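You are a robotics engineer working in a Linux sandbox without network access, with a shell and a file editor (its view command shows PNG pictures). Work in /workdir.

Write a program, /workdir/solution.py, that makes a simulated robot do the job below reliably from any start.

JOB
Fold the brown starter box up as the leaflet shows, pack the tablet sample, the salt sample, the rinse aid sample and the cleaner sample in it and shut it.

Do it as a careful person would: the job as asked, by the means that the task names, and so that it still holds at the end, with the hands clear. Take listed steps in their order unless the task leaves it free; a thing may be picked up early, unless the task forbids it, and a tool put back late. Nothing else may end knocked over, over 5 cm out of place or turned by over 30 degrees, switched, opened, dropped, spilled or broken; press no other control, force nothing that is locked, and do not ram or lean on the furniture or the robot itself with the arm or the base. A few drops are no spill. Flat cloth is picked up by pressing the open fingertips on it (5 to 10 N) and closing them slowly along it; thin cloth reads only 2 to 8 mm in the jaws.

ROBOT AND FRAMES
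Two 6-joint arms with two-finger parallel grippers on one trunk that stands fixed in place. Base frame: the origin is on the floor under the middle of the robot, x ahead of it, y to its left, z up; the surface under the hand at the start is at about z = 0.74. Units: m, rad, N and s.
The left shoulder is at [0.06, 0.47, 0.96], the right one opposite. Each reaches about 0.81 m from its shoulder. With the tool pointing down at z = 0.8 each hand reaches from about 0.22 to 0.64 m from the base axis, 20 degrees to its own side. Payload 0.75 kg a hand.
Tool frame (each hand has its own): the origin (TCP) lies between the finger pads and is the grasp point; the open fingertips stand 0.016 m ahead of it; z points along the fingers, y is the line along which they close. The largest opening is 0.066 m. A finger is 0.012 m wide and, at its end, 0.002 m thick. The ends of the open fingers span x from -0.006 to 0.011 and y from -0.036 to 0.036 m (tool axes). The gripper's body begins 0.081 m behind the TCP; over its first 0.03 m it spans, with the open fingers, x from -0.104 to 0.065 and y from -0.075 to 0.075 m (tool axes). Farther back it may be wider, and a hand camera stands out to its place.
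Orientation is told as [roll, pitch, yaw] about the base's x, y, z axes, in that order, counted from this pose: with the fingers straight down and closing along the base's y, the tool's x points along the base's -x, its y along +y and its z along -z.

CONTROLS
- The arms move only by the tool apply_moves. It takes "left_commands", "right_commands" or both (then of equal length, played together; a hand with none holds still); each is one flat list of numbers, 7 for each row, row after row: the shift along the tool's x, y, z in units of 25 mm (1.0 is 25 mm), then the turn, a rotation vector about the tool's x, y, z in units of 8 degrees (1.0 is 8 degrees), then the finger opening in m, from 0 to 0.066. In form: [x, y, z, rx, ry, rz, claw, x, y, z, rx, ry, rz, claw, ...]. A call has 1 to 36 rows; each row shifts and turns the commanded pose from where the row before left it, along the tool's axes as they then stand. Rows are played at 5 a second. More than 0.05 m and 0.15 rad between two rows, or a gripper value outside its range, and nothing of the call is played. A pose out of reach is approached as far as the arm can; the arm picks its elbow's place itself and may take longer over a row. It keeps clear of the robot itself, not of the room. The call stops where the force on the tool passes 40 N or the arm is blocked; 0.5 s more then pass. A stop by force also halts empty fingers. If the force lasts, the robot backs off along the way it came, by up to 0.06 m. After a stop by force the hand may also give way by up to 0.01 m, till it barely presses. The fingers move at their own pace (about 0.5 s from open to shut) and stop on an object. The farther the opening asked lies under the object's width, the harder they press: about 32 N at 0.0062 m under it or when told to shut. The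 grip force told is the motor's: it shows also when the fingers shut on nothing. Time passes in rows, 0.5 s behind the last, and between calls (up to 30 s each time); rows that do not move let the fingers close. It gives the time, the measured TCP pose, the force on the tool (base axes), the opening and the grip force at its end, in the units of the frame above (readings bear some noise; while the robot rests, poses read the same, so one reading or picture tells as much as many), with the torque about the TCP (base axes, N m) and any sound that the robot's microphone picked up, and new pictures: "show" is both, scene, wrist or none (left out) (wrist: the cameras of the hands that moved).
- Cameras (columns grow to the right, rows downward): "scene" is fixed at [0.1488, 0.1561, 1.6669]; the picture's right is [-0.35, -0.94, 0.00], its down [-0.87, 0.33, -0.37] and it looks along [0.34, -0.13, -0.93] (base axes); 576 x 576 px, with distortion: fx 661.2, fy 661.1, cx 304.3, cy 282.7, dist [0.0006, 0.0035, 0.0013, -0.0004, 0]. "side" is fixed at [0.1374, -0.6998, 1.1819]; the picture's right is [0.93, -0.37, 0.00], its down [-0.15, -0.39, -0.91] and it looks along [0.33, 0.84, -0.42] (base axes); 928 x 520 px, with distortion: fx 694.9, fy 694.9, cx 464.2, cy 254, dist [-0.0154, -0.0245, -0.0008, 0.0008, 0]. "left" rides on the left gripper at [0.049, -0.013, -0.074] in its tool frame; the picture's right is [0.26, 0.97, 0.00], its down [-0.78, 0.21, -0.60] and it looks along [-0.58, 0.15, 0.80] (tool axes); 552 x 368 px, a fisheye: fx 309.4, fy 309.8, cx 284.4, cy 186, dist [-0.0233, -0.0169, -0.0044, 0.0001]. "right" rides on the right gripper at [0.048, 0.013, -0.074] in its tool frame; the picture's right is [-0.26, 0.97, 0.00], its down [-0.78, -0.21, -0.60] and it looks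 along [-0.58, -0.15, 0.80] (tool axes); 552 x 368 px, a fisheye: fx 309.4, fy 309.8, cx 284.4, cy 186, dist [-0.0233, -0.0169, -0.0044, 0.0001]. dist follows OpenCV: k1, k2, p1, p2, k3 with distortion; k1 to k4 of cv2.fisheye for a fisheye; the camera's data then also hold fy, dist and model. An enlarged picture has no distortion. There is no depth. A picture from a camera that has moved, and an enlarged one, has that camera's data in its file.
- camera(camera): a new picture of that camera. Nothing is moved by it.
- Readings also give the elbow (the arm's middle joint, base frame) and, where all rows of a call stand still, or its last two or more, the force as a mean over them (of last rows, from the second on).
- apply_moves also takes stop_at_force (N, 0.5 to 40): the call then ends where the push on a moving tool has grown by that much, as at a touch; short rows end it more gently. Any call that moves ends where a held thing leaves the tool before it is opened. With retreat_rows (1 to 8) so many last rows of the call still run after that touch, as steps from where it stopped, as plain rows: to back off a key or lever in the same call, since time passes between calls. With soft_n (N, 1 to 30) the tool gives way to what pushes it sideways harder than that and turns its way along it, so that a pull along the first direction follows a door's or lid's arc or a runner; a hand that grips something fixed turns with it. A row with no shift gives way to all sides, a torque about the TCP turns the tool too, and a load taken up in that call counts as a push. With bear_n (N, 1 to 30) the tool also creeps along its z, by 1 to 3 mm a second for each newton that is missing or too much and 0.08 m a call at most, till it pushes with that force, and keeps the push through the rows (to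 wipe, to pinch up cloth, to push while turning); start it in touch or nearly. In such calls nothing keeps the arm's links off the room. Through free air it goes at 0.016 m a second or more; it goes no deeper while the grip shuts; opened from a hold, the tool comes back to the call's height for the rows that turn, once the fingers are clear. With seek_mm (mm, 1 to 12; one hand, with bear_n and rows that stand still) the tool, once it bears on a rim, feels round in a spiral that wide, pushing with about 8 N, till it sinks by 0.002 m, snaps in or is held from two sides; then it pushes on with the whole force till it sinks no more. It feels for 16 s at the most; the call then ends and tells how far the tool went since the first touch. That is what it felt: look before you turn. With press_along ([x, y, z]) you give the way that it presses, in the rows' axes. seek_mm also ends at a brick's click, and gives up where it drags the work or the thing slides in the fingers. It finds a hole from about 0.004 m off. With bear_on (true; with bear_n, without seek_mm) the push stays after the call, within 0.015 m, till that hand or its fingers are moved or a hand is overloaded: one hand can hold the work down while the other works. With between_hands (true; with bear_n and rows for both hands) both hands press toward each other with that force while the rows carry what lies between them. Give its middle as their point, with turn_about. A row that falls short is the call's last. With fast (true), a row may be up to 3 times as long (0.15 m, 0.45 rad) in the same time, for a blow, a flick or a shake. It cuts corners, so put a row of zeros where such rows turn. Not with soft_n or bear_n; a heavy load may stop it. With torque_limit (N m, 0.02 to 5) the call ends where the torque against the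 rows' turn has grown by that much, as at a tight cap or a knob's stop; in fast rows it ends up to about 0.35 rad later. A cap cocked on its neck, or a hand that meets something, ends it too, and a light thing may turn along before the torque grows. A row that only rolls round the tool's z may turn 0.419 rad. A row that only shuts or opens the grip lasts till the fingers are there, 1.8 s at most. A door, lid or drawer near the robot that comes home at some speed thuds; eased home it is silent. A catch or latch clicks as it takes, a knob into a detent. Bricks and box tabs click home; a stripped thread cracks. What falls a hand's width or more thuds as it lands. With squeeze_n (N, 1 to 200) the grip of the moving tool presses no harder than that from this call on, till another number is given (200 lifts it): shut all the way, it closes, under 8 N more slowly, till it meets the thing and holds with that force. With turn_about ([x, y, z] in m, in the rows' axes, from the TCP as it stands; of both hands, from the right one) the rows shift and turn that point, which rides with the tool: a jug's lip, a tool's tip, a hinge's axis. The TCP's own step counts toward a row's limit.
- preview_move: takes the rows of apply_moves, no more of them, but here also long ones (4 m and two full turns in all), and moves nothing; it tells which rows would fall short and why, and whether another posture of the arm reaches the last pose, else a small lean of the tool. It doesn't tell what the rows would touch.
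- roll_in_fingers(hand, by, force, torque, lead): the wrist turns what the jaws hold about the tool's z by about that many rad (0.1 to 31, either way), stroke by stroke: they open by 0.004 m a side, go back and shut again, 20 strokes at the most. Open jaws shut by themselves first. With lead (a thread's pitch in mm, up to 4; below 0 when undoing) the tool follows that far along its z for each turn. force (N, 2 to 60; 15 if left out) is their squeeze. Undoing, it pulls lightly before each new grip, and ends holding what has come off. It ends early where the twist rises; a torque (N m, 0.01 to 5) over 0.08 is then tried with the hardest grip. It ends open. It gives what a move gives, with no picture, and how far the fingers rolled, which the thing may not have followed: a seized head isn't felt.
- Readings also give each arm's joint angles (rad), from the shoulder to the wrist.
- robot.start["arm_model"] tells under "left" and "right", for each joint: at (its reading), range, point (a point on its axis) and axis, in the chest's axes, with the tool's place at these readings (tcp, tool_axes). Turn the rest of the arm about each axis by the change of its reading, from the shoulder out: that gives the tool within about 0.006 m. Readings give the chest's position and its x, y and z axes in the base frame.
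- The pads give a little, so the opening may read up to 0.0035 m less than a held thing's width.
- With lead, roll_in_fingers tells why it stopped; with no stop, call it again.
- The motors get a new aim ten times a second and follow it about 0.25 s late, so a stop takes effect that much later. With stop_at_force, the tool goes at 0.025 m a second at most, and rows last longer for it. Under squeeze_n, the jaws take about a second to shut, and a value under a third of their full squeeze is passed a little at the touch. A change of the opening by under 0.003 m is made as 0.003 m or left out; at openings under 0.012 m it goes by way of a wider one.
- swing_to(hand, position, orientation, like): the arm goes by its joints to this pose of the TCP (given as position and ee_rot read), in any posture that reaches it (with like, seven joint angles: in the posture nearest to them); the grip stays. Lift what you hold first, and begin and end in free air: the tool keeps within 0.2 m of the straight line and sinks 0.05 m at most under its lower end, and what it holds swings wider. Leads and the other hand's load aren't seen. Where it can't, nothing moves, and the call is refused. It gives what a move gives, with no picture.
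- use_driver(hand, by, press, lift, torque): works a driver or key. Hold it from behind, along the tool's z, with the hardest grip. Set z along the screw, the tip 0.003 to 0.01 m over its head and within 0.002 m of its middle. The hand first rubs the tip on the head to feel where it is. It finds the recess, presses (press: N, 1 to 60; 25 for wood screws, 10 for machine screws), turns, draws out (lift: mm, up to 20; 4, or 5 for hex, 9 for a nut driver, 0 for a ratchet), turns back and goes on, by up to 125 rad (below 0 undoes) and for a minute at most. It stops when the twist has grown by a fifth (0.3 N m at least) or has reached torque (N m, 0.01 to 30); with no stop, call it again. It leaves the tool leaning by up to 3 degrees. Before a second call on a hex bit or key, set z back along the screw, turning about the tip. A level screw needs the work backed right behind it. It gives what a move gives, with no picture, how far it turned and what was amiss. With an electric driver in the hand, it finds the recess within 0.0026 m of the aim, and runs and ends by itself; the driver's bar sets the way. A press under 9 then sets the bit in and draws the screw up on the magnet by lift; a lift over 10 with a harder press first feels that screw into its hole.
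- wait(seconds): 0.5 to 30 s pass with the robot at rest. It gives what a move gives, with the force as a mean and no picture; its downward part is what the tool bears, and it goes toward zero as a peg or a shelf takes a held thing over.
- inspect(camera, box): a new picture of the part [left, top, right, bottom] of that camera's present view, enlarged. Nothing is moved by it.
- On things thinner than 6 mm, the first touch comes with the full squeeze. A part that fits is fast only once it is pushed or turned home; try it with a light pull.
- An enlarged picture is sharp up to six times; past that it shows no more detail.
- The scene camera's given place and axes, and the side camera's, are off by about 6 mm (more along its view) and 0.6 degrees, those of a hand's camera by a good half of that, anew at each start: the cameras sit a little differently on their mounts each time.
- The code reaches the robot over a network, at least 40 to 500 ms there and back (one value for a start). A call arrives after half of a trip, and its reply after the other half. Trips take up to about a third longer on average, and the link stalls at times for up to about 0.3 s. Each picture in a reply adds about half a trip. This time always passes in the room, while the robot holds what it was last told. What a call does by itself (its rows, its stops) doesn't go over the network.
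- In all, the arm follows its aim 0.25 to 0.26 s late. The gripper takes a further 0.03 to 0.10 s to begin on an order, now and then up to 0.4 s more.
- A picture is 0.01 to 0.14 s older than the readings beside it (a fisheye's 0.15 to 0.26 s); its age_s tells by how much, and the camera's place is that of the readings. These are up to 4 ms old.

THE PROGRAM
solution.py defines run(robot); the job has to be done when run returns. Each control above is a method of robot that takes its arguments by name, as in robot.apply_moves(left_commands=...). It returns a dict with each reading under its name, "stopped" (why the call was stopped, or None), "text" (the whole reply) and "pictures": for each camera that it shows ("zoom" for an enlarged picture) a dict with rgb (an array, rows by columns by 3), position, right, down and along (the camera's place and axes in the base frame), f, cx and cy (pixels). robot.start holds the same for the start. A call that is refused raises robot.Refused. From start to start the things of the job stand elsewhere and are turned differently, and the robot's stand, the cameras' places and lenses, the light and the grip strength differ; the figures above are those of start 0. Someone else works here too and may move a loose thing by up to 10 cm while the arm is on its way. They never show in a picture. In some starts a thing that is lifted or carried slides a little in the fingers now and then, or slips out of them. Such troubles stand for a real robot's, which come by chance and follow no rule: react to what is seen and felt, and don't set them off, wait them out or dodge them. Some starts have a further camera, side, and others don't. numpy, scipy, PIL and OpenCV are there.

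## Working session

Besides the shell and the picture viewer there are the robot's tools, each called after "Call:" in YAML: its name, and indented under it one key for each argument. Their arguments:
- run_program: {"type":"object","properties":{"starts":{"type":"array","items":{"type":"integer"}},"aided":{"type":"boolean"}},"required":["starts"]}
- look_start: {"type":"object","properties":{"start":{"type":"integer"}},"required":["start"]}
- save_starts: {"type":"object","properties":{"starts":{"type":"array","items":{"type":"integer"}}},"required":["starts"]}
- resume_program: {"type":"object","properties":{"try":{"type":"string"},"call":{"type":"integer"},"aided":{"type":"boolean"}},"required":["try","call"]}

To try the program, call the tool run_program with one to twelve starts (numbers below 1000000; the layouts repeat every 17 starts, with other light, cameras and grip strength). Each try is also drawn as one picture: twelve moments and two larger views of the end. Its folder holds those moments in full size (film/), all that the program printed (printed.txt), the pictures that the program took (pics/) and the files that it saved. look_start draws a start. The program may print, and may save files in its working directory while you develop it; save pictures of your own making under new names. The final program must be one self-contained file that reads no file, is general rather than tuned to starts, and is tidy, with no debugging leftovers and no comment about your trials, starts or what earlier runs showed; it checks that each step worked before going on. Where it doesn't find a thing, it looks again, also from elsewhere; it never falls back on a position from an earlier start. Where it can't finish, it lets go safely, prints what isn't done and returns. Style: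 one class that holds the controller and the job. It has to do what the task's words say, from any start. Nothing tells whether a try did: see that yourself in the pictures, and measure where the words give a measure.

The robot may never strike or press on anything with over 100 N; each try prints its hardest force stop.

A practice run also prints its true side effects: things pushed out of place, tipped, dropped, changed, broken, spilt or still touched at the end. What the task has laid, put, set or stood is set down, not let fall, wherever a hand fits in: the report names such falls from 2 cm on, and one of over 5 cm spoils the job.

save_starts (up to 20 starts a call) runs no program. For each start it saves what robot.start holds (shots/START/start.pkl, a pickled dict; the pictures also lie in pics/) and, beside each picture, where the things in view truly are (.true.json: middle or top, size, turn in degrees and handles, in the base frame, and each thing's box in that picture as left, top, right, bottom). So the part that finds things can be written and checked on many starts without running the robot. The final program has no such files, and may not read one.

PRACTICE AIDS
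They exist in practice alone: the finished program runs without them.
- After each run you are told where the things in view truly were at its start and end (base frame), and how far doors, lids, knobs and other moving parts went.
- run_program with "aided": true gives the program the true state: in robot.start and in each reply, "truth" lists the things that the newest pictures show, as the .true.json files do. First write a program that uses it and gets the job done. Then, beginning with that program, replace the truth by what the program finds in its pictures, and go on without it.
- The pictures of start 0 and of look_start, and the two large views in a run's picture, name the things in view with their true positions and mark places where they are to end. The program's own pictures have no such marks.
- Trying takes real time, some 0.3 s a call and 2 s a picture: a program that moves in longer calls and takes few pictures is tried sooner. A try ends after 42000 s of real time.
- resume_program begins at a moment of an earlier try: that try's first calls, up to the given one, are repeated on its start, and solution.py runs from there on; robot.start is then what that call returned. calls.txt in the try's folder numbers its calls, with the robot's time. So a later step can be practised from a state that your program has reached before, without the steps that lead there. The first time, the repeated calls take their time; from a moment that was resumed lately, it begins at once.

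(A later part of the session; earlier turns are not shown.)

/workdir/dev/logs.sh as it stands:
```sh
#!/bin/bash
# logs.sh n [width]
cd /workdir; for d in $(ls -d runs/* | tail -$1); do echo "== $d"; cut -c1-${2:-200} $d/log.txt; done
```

Call:
run_program:
  starts: [3,5]
  aided: true

```text
start 3: the program ran to its end; ended at 478 s after 335 calls; force stops 0; side effects: none; picture: runs/081_start3/film.png
truly, at the start (base frame, m): brown starter box middle [0.395, -0.025, 0.741], turned 179.0 degrees; tablet sample middle [0.606, -0.083, 0.749], turned 175.0 degrees; brown starter box inside top [0.395, -0.026, 0.743], turned 179.0 degrees; salt sample middle [0.604, 0.042, 0.749], turned -166.0 degrees; rinse aid sample middle [0.677, -0.167, 0.749], turned -104.0 degrees; cleaner sample middle [0.595, -0.258, 0.749], turned 136.0 degrees; brown starter box front wall middle [0.396, 0.07, 0.741], turned to -0.0 degrees (shut 90.0, open 0.0); brown starter box wall top middle [0.396, 0.096, 0.741], turned to -0.0 degrees (shut 90.0, open 0.0); brown starter box right front ear middle [0.282, 0.074, 0.741], turned to -0.0 degrees (shut 90.0, open 0.0); brown starter box lid middle [0.392, -0.208, 0.741], turned to -0.0 degrees (shut 90.0, open 0.0); brown starter box inner wall middle [0.397, 0.121, 0.741], turned to 0.0 degrees (shut 90.0, open 0.0); brown starter box right side middle [0.28, -0.023, 0.741], turned to 0.0 degrees (shut 90.0, open 0.0); brown starter box lid flap middle [0.391, -0.292, 0.741], turned to 0.0 degrees (shut 90.0, open 0.0); brown starter box right lid wing middle [0.288, -0.209, 0.741], turned to 0.0 degrees (shut 90.0, open 0.0); brown starter box back wall middle [0.393, -0.119, 0.741], turned to -0.0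 degrees (shut 90.0, open 0.0); brass hose adapter middle [0.358, 0.212, 0.759], turned -90.0 degrees
truly, at the end (base frame, m): brown starter box middle [0.4, 0.005, 0.742], turned -179.0 degrees; tablet sample middle [0.606, -0.083, 0.749], turned 175.0 degrees; brown starter box inside top [0.4, 0.004, 0.743], turned -179.0 degrees; salt sample middle [0.604, 0.042, 0.749], turned -166.0 degrees; rinse aid sample middle [0.677, -0.167, 0.749], turned -104.0 degrees; cleaner sample middle [0.595, -0.258, 0.749], turned 136.0 degrees; green flow restrictor middle [0.353, 0.33, 0.746], turned -90.0 degrees; inlet valve body middle [0.452, 0.44, 0.765], turned -90.0 degrees; yellow strainer middle [0.348, 0.275, 0.75], turned -90.0 degrees; orange coil middle [0.446, 0.311, 0.755], turned -95.0 degrees; bamboo tray middle [0.423, -0.563, 0.751], turned -90.0 degrees; brown starter box lid flap middle [0.403, -0.262, 0.747], turned to 16.1 degrees (shut 90.0, open 0.0); brass hose adapter middle [0.358, 0.212, 0.759], turned -90.0 degrees; plunger block middle [0.433, 0.61, 0.748], turned -90.0 degrees; blue coil middle [0.446, 0.229, 0.755], turned -83.0 degrees; brown starter box right lid wing middle [0.298, -0.182, 0.742], turned to 1.0 degrees (shut 90.0, open 0.0)
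truly, parts that move: brown starter box front wall turns from 90 (shut) to 0 (open) degrees: -0 at the start, -0.1 to -0 on the way, -0 at the end; brown starter box wall top turns from 90 (shut) to 0 (open) degrees: -0 at the start, -0 to 14.8 on the way, 0.3 at the end; brown starter box right front ear turns from 90 (shut) to 0 (open) degrees: -0 at the start, -0 to -0 on the way, 0 at the end; brown starter box lid turns from 90 (shut) to 0 (open) degrees: -0 at the start, -0 to -0 on the way, 0 at the end; brown starter box inner wall turns from 90 (shut) to 0 (open) degrees: 0 at the start, 0 to 25.9 on the way, 8.8 at the end; brown starter box right side turns from 90 (shut) to 0 (open) degrees: 0 at the start, 0 to 33.8 on the way, 12.7 at the end; brown starter box lid flap turns from 90 (shut) to 0 (open) degrees: 0 at the start, 0 to 36.7 on the way, 16.1 at the end; brown starter box right lid wing turns from 90 (shut) to 0 (open) degrees: 0 at the start, 0 to 16.1 on the way, 1 at the end

start 5: the program ran to its end; ended at 580 s after 384 calls; force stops 0; side effects: none; picture: runs/081_start5/film.png
truly, at the start (base frame, m): brown starter box middle [0.378, -0.123, 0.741], turned -1.0 degrees; tablet sample middle [0.614, 0.151, 0.749], turned -50.0 degrees; brown starter box inside top [0.378, -0.122, 0.743], turned -1.0 degrees; salt sample middle [0.561, 0.038, 0.749], turned -157.0 degrees; rinse aid sample middle [0.602, -0.102, 0.749], turned -140.0 degrees; cleaner sample middle [0.658, -0.312, 0.749], turned -125.0 degrees; brown starter box inner wall middle [0.376, -0.269, 0.741], turned to 0.0 degrees (shut 90.0, open 0.0); brown starter box wall top middle [0.376, -0.244, 0.741], turned to -0.0 degrees (shut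 90.0, open 0.0); brown starter box front wall middle [0.377, -0.218, 0.741], turned to -0.0 degrees (shut 90.0, open 0.0); brown starter box right front ear middle [0.491, -0.221, 0.741], turned to -0.0 degrees (shut 90.0, open 0.0); brown starter box left lid wing middle [0.276, 0.064, 0.741], turned to 0.0 degrees (shut 90.0, open 0.0); brown starter box left front ear middle [0.263, -0.219, 0.741], turned to -0.0 degrees (shut 90.0, open 0.0); brown starter box lid middle [0.38, 0.06, 0.741], turned to 0.0 degrees (shut 90.0, open 0.0); brown starter box left back ear middle [0.265, -0.029, 0.741], turned to 0.0 degrees (shut 90.0, open 0.0); brown starter box right side middle [0.492, -0.125, 0.741], turned to 0.0 degrees (shut 90.0, open 0.0); brown starter box lid flap middle [0.38, 0.144, 0.741], turned to 0.0 degrees (shut 90.0, open 0.0)
truly, at the end (base frame, m): brown starter box middle [0.4, -0.138, 0.742], turned 0.0 degrees; tablet sample middle [0.614, 0.151, 0.749], turned -50.0 degrees; brown starter box inside top [0.4, -0.137, 0.743], turned 0.0 degrees; salt sample middle [0.563, 0.037, 0.749], turned -156.0 degrees; rinse aid sample middle [0.602, -0.102, 0.749], turned -140.0 degrees; cleaner sample middle [0.658, -0.312, 0.749], turned -125.0 degrees; green flow restrictor middle [0.353, 0.33, 0.746], turned -90.0 degrees; inlet valve body middle [0.452, 0.44, 0.765], turned -90.0 degrees; yellow strainer middle [0.348, 0.275, 0.75], turned -90.0 degrees; brown starter box inner wall middle [0.399, -0.284, 0.745], turned to 8.2 degrees (shut 90.0, open 0.0); orange coil middle [0.446, 0.311, 0.755], turned -95.0 degrees; bamboo tray middle [0.423, -0.563, 0.751], turned -90.0 degrees; steel plunger middle [0.433, 0.588, 0.765], turned -90.0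 degrees; brown starter box left front ear middle [0.285, -0.234, 0.742], turned to 0.0 degrees (shut 90.0, open 0.0); brown starter box wall top middle [0.399, -0.259, 0.742], turned to 1.6 degrees (shut 90.0, open 0.0); brass hose adapter middle [0.358, 0.212, 0.759], turned -90.0 degrees
truly, parts that move: brown starter box inner wall turns from 90 (shut) to 0 (open) degrees: 0 at the start, -0.1 to 26.1 on the way, 8.2 at the end; brown starter box wall top turns from 90 (shut) to 0 (open) degrees: -0 at the start, -0 to 15.5 on the way, 1.6 at the end; brown starter box front wall turns from 90 (shut) to 0 (open) degrees: -0 at the start, -0.1 to 0.1 on the way, -0 at the end; brown starter box right front ear turns from 90 (shut) to 0 (open) degrees: -0 at the start, -0 to -0 on the way, 0 at the end; brown starter box left lid wing turns from 90 (shut) to 0 (open) degrees: 0 at the start, 0 to 14.7 on the way, 0.1 at the end; brown starter box left front ear turns from 90 (shut) to 0 (open) degrees: -0 at the start, -0 to -0 on the way, 0 at the end; brown starter box lid turns from 90 (shut) to 0 (open) degrees: 0 at the start, 0 to 0 on the way, -0 at the end; brown starter box left back ear turns from 90 (shut) to 0 (open) degrees: 0 at the start, 0 to 0.1 on the way, 0.1 at the end
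```

```bash
cd /workdir; dev/logs.sh 2 220
```

```text
== runs/081_start3
 0 c61 t80 cal |  =>   
 1 c85 t116 drag |  =>  @362,-4,-179 d[12, -6, 1]
 2 c107 t148 crack side- | r-2.3 r-1.5 15/0/0 r-0.8@-3 dw-18 =>  @364,-1,-179 d[2, 3, 0]
 3 c130 t180 crack side- | r-2.4 r-1.8 15/5/0 20/8/1 23/10/2 23/0/7 r4.5@5 dw-16 =>  @355,3,-179 d[-9, 4, 0]
 4 c155 t214 crack wing- | r-3.1 r-2.9 15/8/0 20/7/0 23/10/0 23/10/0 23/10/0 23/0/14 r6.0@11 dw-18 =>  @351,5,180 d[-4, 2, -1]
 5 c181 t248 crack wing- | r-3.1 r-2.8 15/6/2 20/9/0 23/9/0 23/10/0 23/10/0 23/10/0 23/0/11 r7.9@14 dw-19 =>  @347,6,178 d[-4, 1, -2]
 6 c197 t282 drag |  =>  @392,2,179 d[-3, 0, -1]
 7 c228 t326 crack side+ | r-2.9 r-2.7 15/5/0 20/8/0 22/10/0 23/10/0 23/10/0 23/10/0 23/10/0 23/10/0 21/10/0 21/10/0 18/9/1 r16.9@30 dw-20 => side+13 @397,1,179 d[5, -1, 0]
 8 c250 t360 crack wing+ | r-2.9 r-2.5 15/7/2 20/7/0 23/10/0 23/10/0 23/10/0 23/0/10 r6.4@11 dw-17 =>   
 9 c276 t396 crack wing+ | r-2.8 r-2.5 15/7/1 20/7/0 23/12/0 23/12/0 23/11/0 23/10/0 23/0/11 r8.1@14 dw-16 =>   
10 c307 t439 crack inner | r-2.9 r-2.6 15/4/0 20/10/0 23/10/0 23/10/0 23/10/0 23/10/0 23/10/0 23/10/0 23/10/0 23/10/0 21/10/0 19/9/1 21/9/1 r25.6@38 dw-12 => inner9  
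11 c335 t478 crack flap | r-2.7 r-2.7 15/8/0 20/6/0 23/10/1 23/10/0 23/10/0 23/10/0 23/10/0 23/10/1 21/9/1 23/10/1 r19.4@26 dw-4 => flap16 @400,5,-179 d[0, 4, 0]
== runs/081_start5
 0 c61 t88 cal |  =>   
 1 c85 t126 drag |  =>  @361,-121,0 d[11, 3, 0]
 2 c113 t167 crack side+ | r-3.4 r-2.9 15/8/0 20/7/0 23/10/0 23/9/0 23/9/0 23/10/0 23/0/7 r9.2@14 dw-16 =>  @356,-120,-1 d[-5, 1, -1]
 3 c139 t206 crack side+ | r-3.6 r-2.8 15/4/0 20/9/0 23/10/0 23/10/0 23/10/0 23/9/0 23/0/10 r9.0@14 dw-18 =>  @350,-118,-2 d[-6, 2, -1]
 4 c163 t241 crack wing+ | r-3.2 r-2.6 15/8/0 20/9/0 23/10/0 23/9/0 23/1/9 r4.8@8 dw-14 =>  @349,-121,-2 d[-1, -3, 0]
 5 c188 t278 crack wing+ | r-3.0 r-2.7 15/8/0 20/7/0 23/9/0 23/10/1 23/10/0 23/0/11 r6.0@11 dw-17 =>   
 6 c206 t316 drag |  =>  @392,-125,0 d[-3, -1, 0]
 7 c231 t355 crack side- | r-2.8 r-2.4 15/5/3 20/7/1 23/7/0 23/1/2 r3.3@5 dw-18 =>   
 8 c253 t390 crack side- | r-3.2 r-2.3 15/5/3 20/4/2 23/1/1 r1.1@2 dw-18 =>  @394,-128,1 d[3, -2, 1]
 9 c278 t427 crack wing- | r-2.8 r-2.6 15/7/0 20/10/0 23/12/0 23/12/0 23/11/0 23/0/15 r6.4@11 dw-18 =>  @398,-132,0 d[4, -4, -1]
10 c303 t462 crack wing- | r-2.7 r-2.6 15/7/0 20/5/0 23/10/0 23/10/1 23/0/7 23/0/11 r5.9@11 dw-19 =>   
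11 c335 t506 crack inner | r-2.9 r-2.8 15/7/0 20/6/0 22/10/0 21/10/0 23/10/0 23/10/0 23/10/0 23/10/0 21/10/0 20/10/1 22/10/0 18/8/1 18/0/13 r22.0@38 dw-20 => inner8 @401,-129,-1 d[1, 4, 0]
12 c360 t544 crack flap | r-2.6 r-2.6 15/5/0 20/9/0 23/10/0 23/10/0 23/1/3 23/0/11 r5.5@11 dw-18 =>  @400,-133,-1 d[-1, -4, 0]
13 c384 t580 crack flap | r-2.7 r-2.6 15/7/0 20/7/0 23/12/0 23/12/0 23/0/3 23/0/11 r5.7@11 dw-19 =>  @400,-138,0 d[0, -5, 1]
```

```bash
cd /workdir; ls; wc -l src/* exp/* dev/*; ls runs | tail -20
```

```text
dev
exp
pics
runs
shots
solution.py
src
start0
view
     175 src/10_head.py
     197 src/20_arm.py
     144 src/25_plan.py
     347 src/30_vision.py
      96 src/35_things.py
     396 src/40_fold.py
     140 src/50_pack.py
     151 src/60_job.py
      62 exp/a.py
       6 exp/all.py
      10 exp/f1.py
      11 exp/f10.py
      18 exp/f11.py
       7 exp/f2.py
      10 exp/f3.py
      13 exp/f4.py
      18 exp/f5.py
      29 exp/f6.py
      15 exp/f7.py
      18 exp/f8.py
       8 exp/f9.py
      40 exp/lib_a.py
       0 exp/old
      17 exp/p1.py
      12 exp/six.py
      78 dev/devlib.py
  988660 dev/fits.pkl
      27 dev/kin.py
       2 dev/last.sh
      38 dev/lib0.py
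      19 dev/lib1.py
       3 dev/logs.sh
       9 dev/mk.py
      17 dev/mont.py
      16 dev/off.py
      29 dev/rect.py
      19 dev/t.py
      38 dev/t2.py
      35 dev/t3.py
      30 dev/t4.py
      13 dev/t5.py
       9 dev/tr.py
      72 dev/vis.py
  991054 total
073_start1
073_start2
073_start3
073_start4
073_start5
073_start6
073_start7
074_start3
075_start3
076_start3
077_start0
077_start3
077_start5
078_start3
079_start0
079_start3
079_start5
080_start3
081_start3
081_start5wc: exp/old: Is a directory
```

```bash
cd /workdir; cat src/10_head* src/20_arm*
```

```text
"""Fold the starter box, pack the four samples and shut it."""
import re
from collections import Counter

import cv2
import numpy as np
from scipy.optimize import minimize
from scipy.spatial import ConvexHull, cKDTree
from scipy.spatial.transform import Rotation

MM = 0.001
DEG = np.pi / 180
TABLE = 0.74
HANDS = ("left", "right")
OTHER = {"left": "right", "right": "left"}
SIDE = {"left": 1, "right": -1}
OPEN = 0.066
UP = np.array([0.0, 0.0, 1.0])
FREE = np.zeros(3)
HOVER = 0.11

# Arm: link lengths, joint limits and the behaviour of the servos.
SHOULDER = {hand: np.array([0.06, 0.47 * SIDE[hand], 0.96]) for hand in HANDS}
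UPPER_ARM = np.array([0.05955, 0.0, 0.3])
FOREARM = 0.3
WRIST = 0.1998
JOINT_LOW = np.array([-2.0, -1.2, 0.42, -1.9, 0.2, -2.9])
JOINT_HIGH = np.array([2.0, 1.17, 2.7, 1.9, 2.05, 2.9])
EASY_LOW = np.array([-110, -60, 42, -100, 22, -150]) * DEG
EASY_HIGH = np.array([110, 60, 150, 100, 112, 150]) * DEG
TRUNK_FRONT, TRUNK_TOP = 0.172, 0.895
READ_SIGNS = {"left": np.array([-1, 1, 1, -1, 1, -1]), "right": np.ones(6)}
FRICTION_BAND = np.array([0.09, 0.78, 0.36, 0.14, 0.18, 0.14]) * DEG
SAG = np.array([0.0, 0.144, 0.13, 0.4, 0.4, 0.0]) * DEG
STIFFNESS = np.array([43.0, 250.0, 227.0, 10.4, 37.0, 10.4])
TOOL_DOWN = np.diag([-1.0, 1.0, -1.0])
FLANGE = np.array([[0.0, 0.0, 1.0], [0.0, 1.0, 0.0], [-1.0, 0.0, 0.0]])

# Hand, in tool axes (mm). A finger is given for the +y side of a shut hand.
FINGERTIP = np.array([2.6, 0.0, 16.5]) * MM
FINGER = np.array([
    [7.4, 0.5, 17.0], [-2.1, 0.5, 16.2], [7.4, 1.6, 17.0], [-2.1, 1.6, 16.2],
    [16.5, 5.0, -28], [15, 26, -28], [-19, 5, -28], [-19, 26, -28],
    [27, 6, -42], [27, 26, -42], [27, 7, -60], [27, 26, -60],
    [-33, 7, -64], [-33, 26, -64], [12, 7, -81], [12, 26, -81], [-26, 7, -81], [-26, 26, -81]]) * MM
FINGER_OUTLINE = [((7.4, 1.6, 17.0), (12.0, 16.6, -10.0)), ((7.4, 0.6, 17.0), (-2.1, 0.5, 16.2)),
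                  ((-2.1, 0.5, 16.2), (-13.5, 3.5, -13.8))]
FINGER_FACES = ConvexHull(FINGER).equations
HAND_BLOCKS = np.array([((-30, -75, -109), (16, 75, -81)), ((-33, -40, -109), (30, 40, -100)),
                        ((40, -27, -96), (66, 27, -70)), ((-104, -24, -158), (-52, 24, -104)),
                        ((-55, -22, -150), (22, 22, -105)), ((-42, -32, -215), (22, 32, -145))]) * MM

# The blank, lying flat (mm): x across, y from the front wall to the lid, z up from the card's middle.
CARD = 3.0
PANELS = {
    "base": (None, None, None, [(-91.5, -71.5), (91.5, -71.5), (91.5, 71.5), (-91.5, 71.5)], ""),
    "front": ("base", (0, -71.5), (-1, 0), [(-91.5, -116.5), (91.5, -116.5), (91.5, -71.5), (-91.5, -71.5)], "13"),
    "top": ("front", (0, -116.5), (-1, 0), [(-88.5, -123.5), (88.5, -123.5), (88.5, -116.5), (-88.5, -116.5)], "13"),
    "inner": ("top", (0, -123.5), (-1, 0),
              [(-88.5, -123.5), (-85.5, -165.5), (-68, -165.5), (-65, -168.5), (-35, -168.5), (-32, -165.5),
               (32, -165.5), (35, -168.5), (65, -168.5), (68, -165.5), (85.5, -165.5), (88.5, -123.5)], "013579a"),
    "back": ("base", (0, 71.5), (1, 0), [(-91.5, 71.5), (91.5, 71.5), (91.5, 116.5), (-91.5, 116.5)], "13"),
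    "lid": ("back", (0, 116.5), (1, 0), [(-87, 116.5), (87, 116.5), (87, 249.5), (-87, 249.5)], ""),
    "flap": ("lid", (0, 249.5), (1, 0), [(-82, 249.5), (82, 249.5), (70, 286), (-70, 286)], "123"),
}
for sign, mark in ((1, "+"), (-1, "-")):
    for name, parent, pivot, axis, corners, cuts in (
            ("side", "base", (91.5, 0), (0, -1), [(91.5, -68), (136.5, -68), (136.5, 68), (91.5, 68)], "1"),
            ("ear", "side" + mark, (115, -68), (-1, 0),
             [(94, -68), (94, -126), (124.5, -126), (134.7, -105.5), (134.7, -68)], "0123"),
            ("rear", "side" + mark, (115, 68), (1, 0),
             [(135, 68), (135, 100.5), (124.5, 121), (94.3, 121), (94.3, 68)], "0123"),
            ("wing", "lid", (87, 183), (0, -1),
             [(87, 243), (87, 124), (95, 125.5), (103, 130.5), (110, 138), (117, 148.5), (124.5, 164), (124.5, 229)],
             "1234567")):
        PANELS[name + mark] = (parent, (sign * pivot[0], pivot[1]), (axis[0], sign * axis[1]),
                               [(sign * x, y) for x, y in corners], cuts)
FOLDS = [name for name in PANELS if name != "base"]

# The samples, in packing order: size (mm), tint (log of red and of blue over green), and berth in the box (mm, degrees).
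SAMPLES = {"rinse aid": ((64, 32, 18), (-0.52, 0.47), (-35, 35, 0)),
           "cleaner": ((56, 36, 18), (0.50, -0.90), (35, 34, 0)),
           "tablet": ((62, 40, 18), (0.26, 0.52), (-31, -21, 90)),
           "salt": ((62, 40, 18), (-0.82, -0.04), (31, -21, 90))}
CORNERS = np.array([(x, y, z) for x in (-0.5, 0.5) for y in (-0.5, 0.5) for z in (0, 1)])

# Where each unknown sits in the vector that the pictures refine, and how well it is known beforehand.
SLOTS = {"left": slice(0, 12), "right": slice(12, 24), "scene": slice(24, 30), "box": slice(30, 33)}
SLOTS.update({name: slice(33 + i, 34 + i) for i, name in enumerate(FOLDS)})
ARM_SPREAD = np.r_[np.array([1.2, 1.2, 1.2, 3, 2.5, 3]) * DEG, [4 * MM] * 3, [0.4 * DEG] * 3]
SPREAD = np.r_[ARM_SPREAD, ARM_SPREAD, [8 * MM] * 3, [0.7 * DEG] * 3, 0.05, 0.05, 0.3, [0.5] * len(FOLDS)]


def turn(vector):
    angle = np.sqrt(vector[0] ** 2 + vector[1] ** 2 + vector[2] ** 2)
    if angle < 1e-12:
        return np.eye(3)
    x, y, z = np.asarray(vector) / angle
    cross = np.array([[0, -z, y], [z, 0, -x], [-y, x, 0]])
    return np.eye(3) + np.sin(angle) * cross + (1 - np.cos(angle)) * cross @ cross


def turn_vector(matrix):
    return Rotation.from_matrix(matrix).as_rotvec()


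def about_x(angle):
    c, s = np.cos(angle), np.sin(angle)
    return np.array([[1, 0, 0], [0, c, -s], [0, s, c]])


def about_y(angle):
    c, s = np.cos(angle), np.sin(angle)
    return np.array([[c, 0, s], [0, 1, 0], [-s, 0, c]])


def about_z(angle):
    c, s = np.cos(angle), np.sin(angle)
    return np.array([[c, -s, 0], [s, c, 0], [0, 0, 1]])


def unit(vector):
    vector = np.asarray(vector, float)
    return vector / (np.linalg.norm(vector, axis=-1, keepdims=True) + 1e-12)


def wrap(angle):
    return (angle + np.pi) % (2 * np.pi) - np.pi


def attitude(heading, tilt, roll=0.0):
    """Tool axes for fingers that lean by tilt toward heading and are rolled about themselves (degrees)."""
    return about_z(heading * DEG) @ about_y(-tilt * DEG) @ TOOL_DOWN @ about_z(roll * DEG)


def straddling(inward, tilt, lean, flip):
    """Tool axes for jaws that close across a crease. The fingers point inward by tilt and along it by lean."""
    z = inward * np.sin(tilt * DEG) - UP * np.cos(tilt * DEG)
    y = (inward * np.cos(tilt * DEG) + UP * np.sin(tilt * DEG)) * flip
    return np.stack([np.cross(y, z), y, z], 1) @ about_y(-lean * DEG)


class Setback(Exception):
    """A step did not come out as it should."""


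class Unfinished(Exception):
    """A step could not be done, for all its tries."""


class StarterBoxJob:
    def __init__(self, robot):
        self.robot = robot
        self.reply = robot.start
        self.scene_camera = robot.start["pictures"]["scene"]
        self.estimate = np.zeros(len(SPREAD))
        self.sent = {hand: self.read_pose(hand) for hand in HANDS}
        self.aim = {hand: self.read_joints(hand) for hand in HANDS}
        self.heading = {hand: np.zeros(6) for hand in HANDS}
        self.trim = {hand: np.zeros(6) for hand in HANDS}
        self.push = {hand: np.zeros(3) for hand in HANDS}
        self.width = {hand: OPEN for hand in HANDS}
        self.clicks = 0
        self.tries = Counter()
        self.doubtful = []
        self.samples = {}
        self.clutter = np.zeros((0, 3))
        self.mount = {}
        for hand in HANDS:
            place, axes = self.given_camera(robot.start["pictures"][hand])
            tcp, tool = self.read_pose(hand)
            self.mount[hand] = tool.T @ (place - tcp), tool.T @ axes
        self.edges = self.cut_edges()
        self.grids = self.panel_grids()

    # ------------------------------------------------------------------ arm model

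    @staticmethod
    def chain(hand, q):
        """TCP, tool axes, elbow and wrist for six joint angles."""
        axes = about_z(q[0]) @ about_y(q[1])
        elbow = SHOULDER[hand] + axes @ UPPER_ARM
        axes = axes @ about_y(q[2] - np.pi / 2)
        wrist = elbow + FOREARM * axes[:, 0]
        axes = axes @ about_x(q[3]) @ about_y(q[4]) @ about_x(q[5])
        return wrist + WRIST * axes[:, 0], axes @ FLANGE, elbow, wrist

    @staticmethod
    def solve(hand, tcp, tool):
        """Joint angles for a tool pose; the arm is stretched toward a pose that is out of reach."""
        reach = tcp - WRIST * tool[:, 2] - SHOULDER[hand]
        upper, lean = np.linalg.norm(UPPER_ARM), np.arctan2(UPPER_ARM[2], UPPER_ARM[0])
        span = min(np.linalg.norm(reach), upper + FOREARM - 1e-6)
        rise = np.arctan2(reach[2], np.hypot(reach[0], reach[1]))
        rise += np.arccos((upper ** 2 + span ** 2 - FOREARM ** 2) / (2 * upper * span))
        bend = np.arccos((upper ** 2 + FOREARM ** 2 - span ** 2) / (2 * upper * FOREARM))
        q = [np.arctan2(reach[1], reach[0]), lean - rise, 1.5 * np.pi - bend - lean]
        rest = (about_z(q[0]) @ about_y(q[1] + q[2] - np.pi / 2)).T @ tool @ FLANGE.T
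        return np.array(q + [np.arctan2(rest[1, 0], -rest[2, 0]), np.arccos(np.clip(rest[0, 0], -1, 1)),
                             np.arctan2(rest[0, 1], rest[0, 2])])

    def joint_axes(self, hand, q):
        """The direction of each joint's axis and a point on it."""
        _, tool, elbow, wrist = self.chain(hand, q)
        level = about_z(q[0])[:, 1]
        forearm = unit(wrist - elbow)
        directions = np.array([[0, 0, 1], level, level, forearm, turn(forearm * q[3]) @ level, tool[:, 2]])
        return directions, np.array([SHOULDER[hand], SHOULDER[hand], elbow, wrist, wrist, wrist])

    def tip_jacobian(self, hand, q):
        tcp, tool, _, _ = self.chain(hand, q)
        directions, points = self.joint_axes(hand, q)
        return np.cross(directions, tcp + tool @ FINGERTIP - points).T

    def weight_torque(self, hand, q):
        tcp, tool, elbow, wrist = self.chain(hand, q)
        directions, points = self.joint_axes(hand, q)
        torque = np.zeros(6)
        for mass, centre, joints in ((0.8, 0.75 * elbow + 0.25 * SHOULDER[hand], 2), (0.75, (elbow + wrist) / 2, 3),
                                     (0.1, wrist, 3), (0.75, tcp + tool @ [-0.01, 0, -0.11], 6)):
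            torque[:joints] -= 9.81 * mass * np.cross(directions, centre - points)[:joints, 2]
        return torque

    def read_pose(self, hand):
        angles = self.reply[hand + "_ee_rot"]
        return np.array(self.reply[hand + "_position"]), Rotation.from_euler("xyz", angles).as_matrix() @ TOOL_DOWN

    def read_joints(self, hand):
        return self.solve(hand, *self.read_pose(hand))

    def joints(self, hand):
        """The true joint angles: the readings with the calibrated offsets."""
        return self.read_joints(hand) + self.estimate[SLOTS[hand]][:6]

    def tip(self, hand, finger=0, q=None, width=None):
        """Where the middle of the fingertips is (finger 0), or the tip of the finger on the -y or +y side."""
        tcp, tool, _, _ = self.chain(hand, self.joints(hand) if q is None else q)
        width = self.reply[hand + "_width"] if width is None else width
        return tcp + tool @ (FINGERTIP + [0, finger * width / 2, 0])

    def posture(self, hand, point, tool, finger=0, width=0.0):
        """Joint angles that put a fingertip at a point."""
        return self.solve(hand, point - tool @ (FINGERTIP + [0, finger * width / 2, 0]), tool)

    @staticmethod
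    def in_range(q):
        return bool(np.all(q > JOINT_LOW) and np.all(q < JOINT_HIGH))

    def hand_parts(self, width):
        """The hand as convex parts in tool axes: the two fingers first."""
        parts = [(FINGER + [0, width / 2, 0]) * [1, side, 1] for side in (-1, 1)]
        for low, high in HAND_BLOCKS:
            parts.append(np.array(np.meshgrid(*zip(low, high))).reshape(3, -1).T)
        return parts

    def arm_parts(self, hand, q, width):
        tcp, tool, elbow, wrist = self.chain(hand, q)
        parts = [tcp + part @ tool.T for part in self.hand_parts(width)]
        corners = np.vstack([np.eye(3), -np.eye(3)]) * 0.042
        for a, b in ((wrist, elbow), (elbow, SHOULDER[hand])):
            parts.append(np.vstack([a + corners, b + corners]))
        return parts

    # ------------------------------------------------------------------ motion

    def command_pose(self, hand, q, push):
        """The pose to ask for, so that the soft joints end up at q and press with the force push."""
        step = q - self.aim[hand]
        self.heading[hand] = np.clip(self.heading[hand] + step / (0.04 * DEG), -1, 1)
        self.aim[hand], self.push[hand] = q, push
        lead = FRICTION_BAND * self.heading[hand] - SAG * self.weight_torque(hand, q) + self.trim[hand]
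        lead += self.tip_jacobian(hand, q).T @ push / STIFFNESS
        return self.chain(hand, q - self.estimate[SLOTS[hand]][:6] + lead)[:2]

    def play(self, tracks, carrying=False, **options):
        """Play rows of (joints, opening, push) for one hand or both."""
        count = max(len(track) for track in tracks.values())
        batch, sources = {hand: [] for hand in tracks}, []
        for index in range(count):
            goals = {}
            for hand, track in tracks.items():
                q, self.width[hand], push = track[min(index, len(track) - 1)]
                goals[hand] = self.command_pose(hand, q, push)
            pieces = 1 + int(max(max(np.linalg.norm(goal[0] - self.sent[hand][0]) / 0.048,
                                     np.linalg.norm(turn_vector(self.sent[hand][1].T @ goal[1])) / 0.145)
                                 for hand, goal in goals.items()))
            sources += [index] * pieces
            for hand, (place, axes) in goals.items():
                shift = (place - self.sent[hand][0]) / pieces
                swing = turn_vector(self.sent[hand][1].T @ axes) / pieces
                for piece in range(pieces):
                    before = self.sent[hand][1] @ turn(swing * piece)
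                    batch[hand].append([*(before.T @ shift / 0.025), *(swing / (8 * DEG)), self.width[hand]])
                self.sent[hand] = place, axes
        size = -(-len(sources) // -(-len(sources) // 36))
        for first in range(0, len(sources), size):
            commands = {hand + "_commands": [float(v) for row in rows[first:first + size] for v in row]
                        for hand, rows in batch.items()}
            self.reply = self.robot.apply_moves(**commands, **options)
            self.clicks += sum(line.count("click") for line in self.reply["text"].splitlines() if "heard" in line)
            stopped = self.reply["stopped"]
            if stopped or "out of reach" in self.reply["text"]:
                for hand in tracks:
                    self.start_afresh(hand)
                if stopped and (carrying or "left the tool" not in stopped):
                    raise Setback(stopped.split(";")[0])
                # Card that leaves the jaws is no mishap: the rest of the rows follow.
                row = re.search(r"row (\d+)", stopped or "")
                if row:
                    index = sources[min(first + int(row.group(1)), len(sources) - 1)]
                    self.play({hand: track[min(index, len(track) - 1):] for hand, track in tracks.items()})
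                return

    def start_afresh(self, hand):
        """After a stop, the robot holds the hand where it has got to."""
        q = self.read_joints(hand)
        self.sent[hand] = self.chain(hand, q - SAG * self.weight_torque(hand, q))[:2]
        self.aim[hand] = self.joints(hand)
        self.heading[hand], self.trim[hand], self.push[hand] = np.zeros(6), np.zeros(6), np.zeros(3)

    def swing(self, hand, q):
        """Go to a posture straight through joint space."""
        self.trim[hand] = np.zeros(6)
        place, axes = self.command_pose(hand, q, np.zeros(3))
        angles = Rotation.from_matrix(axes @ TOOL_DOWN).as_euler("xyz")
        self.reply = self.robot.swing_to(hand=hand, position=place.tolist(), orientation=angles.tolist(),
                                         like=np.insert(q * READ_SIGNS[hand], 2, 0.0).tolist())
        self.sent[hand] = place, axes
        if self.reply["stopped"]:
            self.start_afresh(hand)
            raise Setback(self.reply["stopped"].split(";")[0])

    def set_width(self, hand, width, **options):
        if width != self.width[hand]:
            self.play({hand: [(self.aim[hand], width, self.push[hand])]}, **options)

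    def line_track(self, hand, stops, step=0.01, finger=0, start=None):
        """Rows along which a fingertip runs straight from stop to stop: (point, tool axes, opening, push)."""
        q, width, push = start or (self.aim[hand], self.width[hand], self.push[hand])
        here, tool = self.tip(hand, finger, q, width), self.chain(hand, q)[1]
        track = []
        for point, axes, opening, force in stops:
            swing = turn_vector(tool.T @ axes)
            count = 1 + int(max(np.linalg.norm(point - here) / step, np.linalg.norm(swing) / min(0.13, 12 * step),
                                abs(opening - width) / (2 * step) if finger else 0))
            for share in np.linspace(0, 1, count + 1)[1:]:
                gap = width + (opening - width) * share if finger else opening
                q = self.posture(hand, here + (point - here) * share, tool @ turn(swing * share), finger, gap)
                track.append((q, gap, push + (np.asarray(force, float) - push) * share))
            here, tool, width, push = point, axes, opening, np.asarray(force, float)
        return track

    def glide(self, hand, point, tool=None, width=None, push=(0, 0, 0), step=0.01, finger=0, **options):
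        tool = self.chain(hand, self.aim[hand])[1] if tool is None else tool
        width = self.width[hand] if width is None else width
        track = self.line_track(hand, [(np.asarray(point, float), tool, width, push)], step, finger)
        self.play({hand: track}, **options)

    def settle(self, hand, tolerance=0.8 * MM, tries=3):
        """In free air, work off what the servos still miss of the aim."""
        for _ in range(tries):
            if np.linalg.norm(self.tip(hand) - self.tip(hand, q=self.aim[hand])) < tolerance:
                return
            miss = self.aim[hand] - self.joints(hand)
            moving = np.abs(miss) > np.array([0.04, 0.04, 0.05, 0.25, 0.1, 0.5]) * DEG
            turned = moving & (miss * self.heading[hand] <= 0)
            self.heading[hand] = np.where(moving, np.sign(miss), self.heading[hand])
            self.trim[hand] = self.trim[hand] + np.where(moving, np.where(turned, 0.5, 0.9) * miss, 0)
            self.play({hand: [(self.aim[hand], self.width[hand], self.push[hand])]})

    def parked(self, hand):
        return self.posture(hand, np.array([0.30, 0.43 * SIDE[hand], 0.95]), attitude(-20 * SIDE[hand], 5))
```

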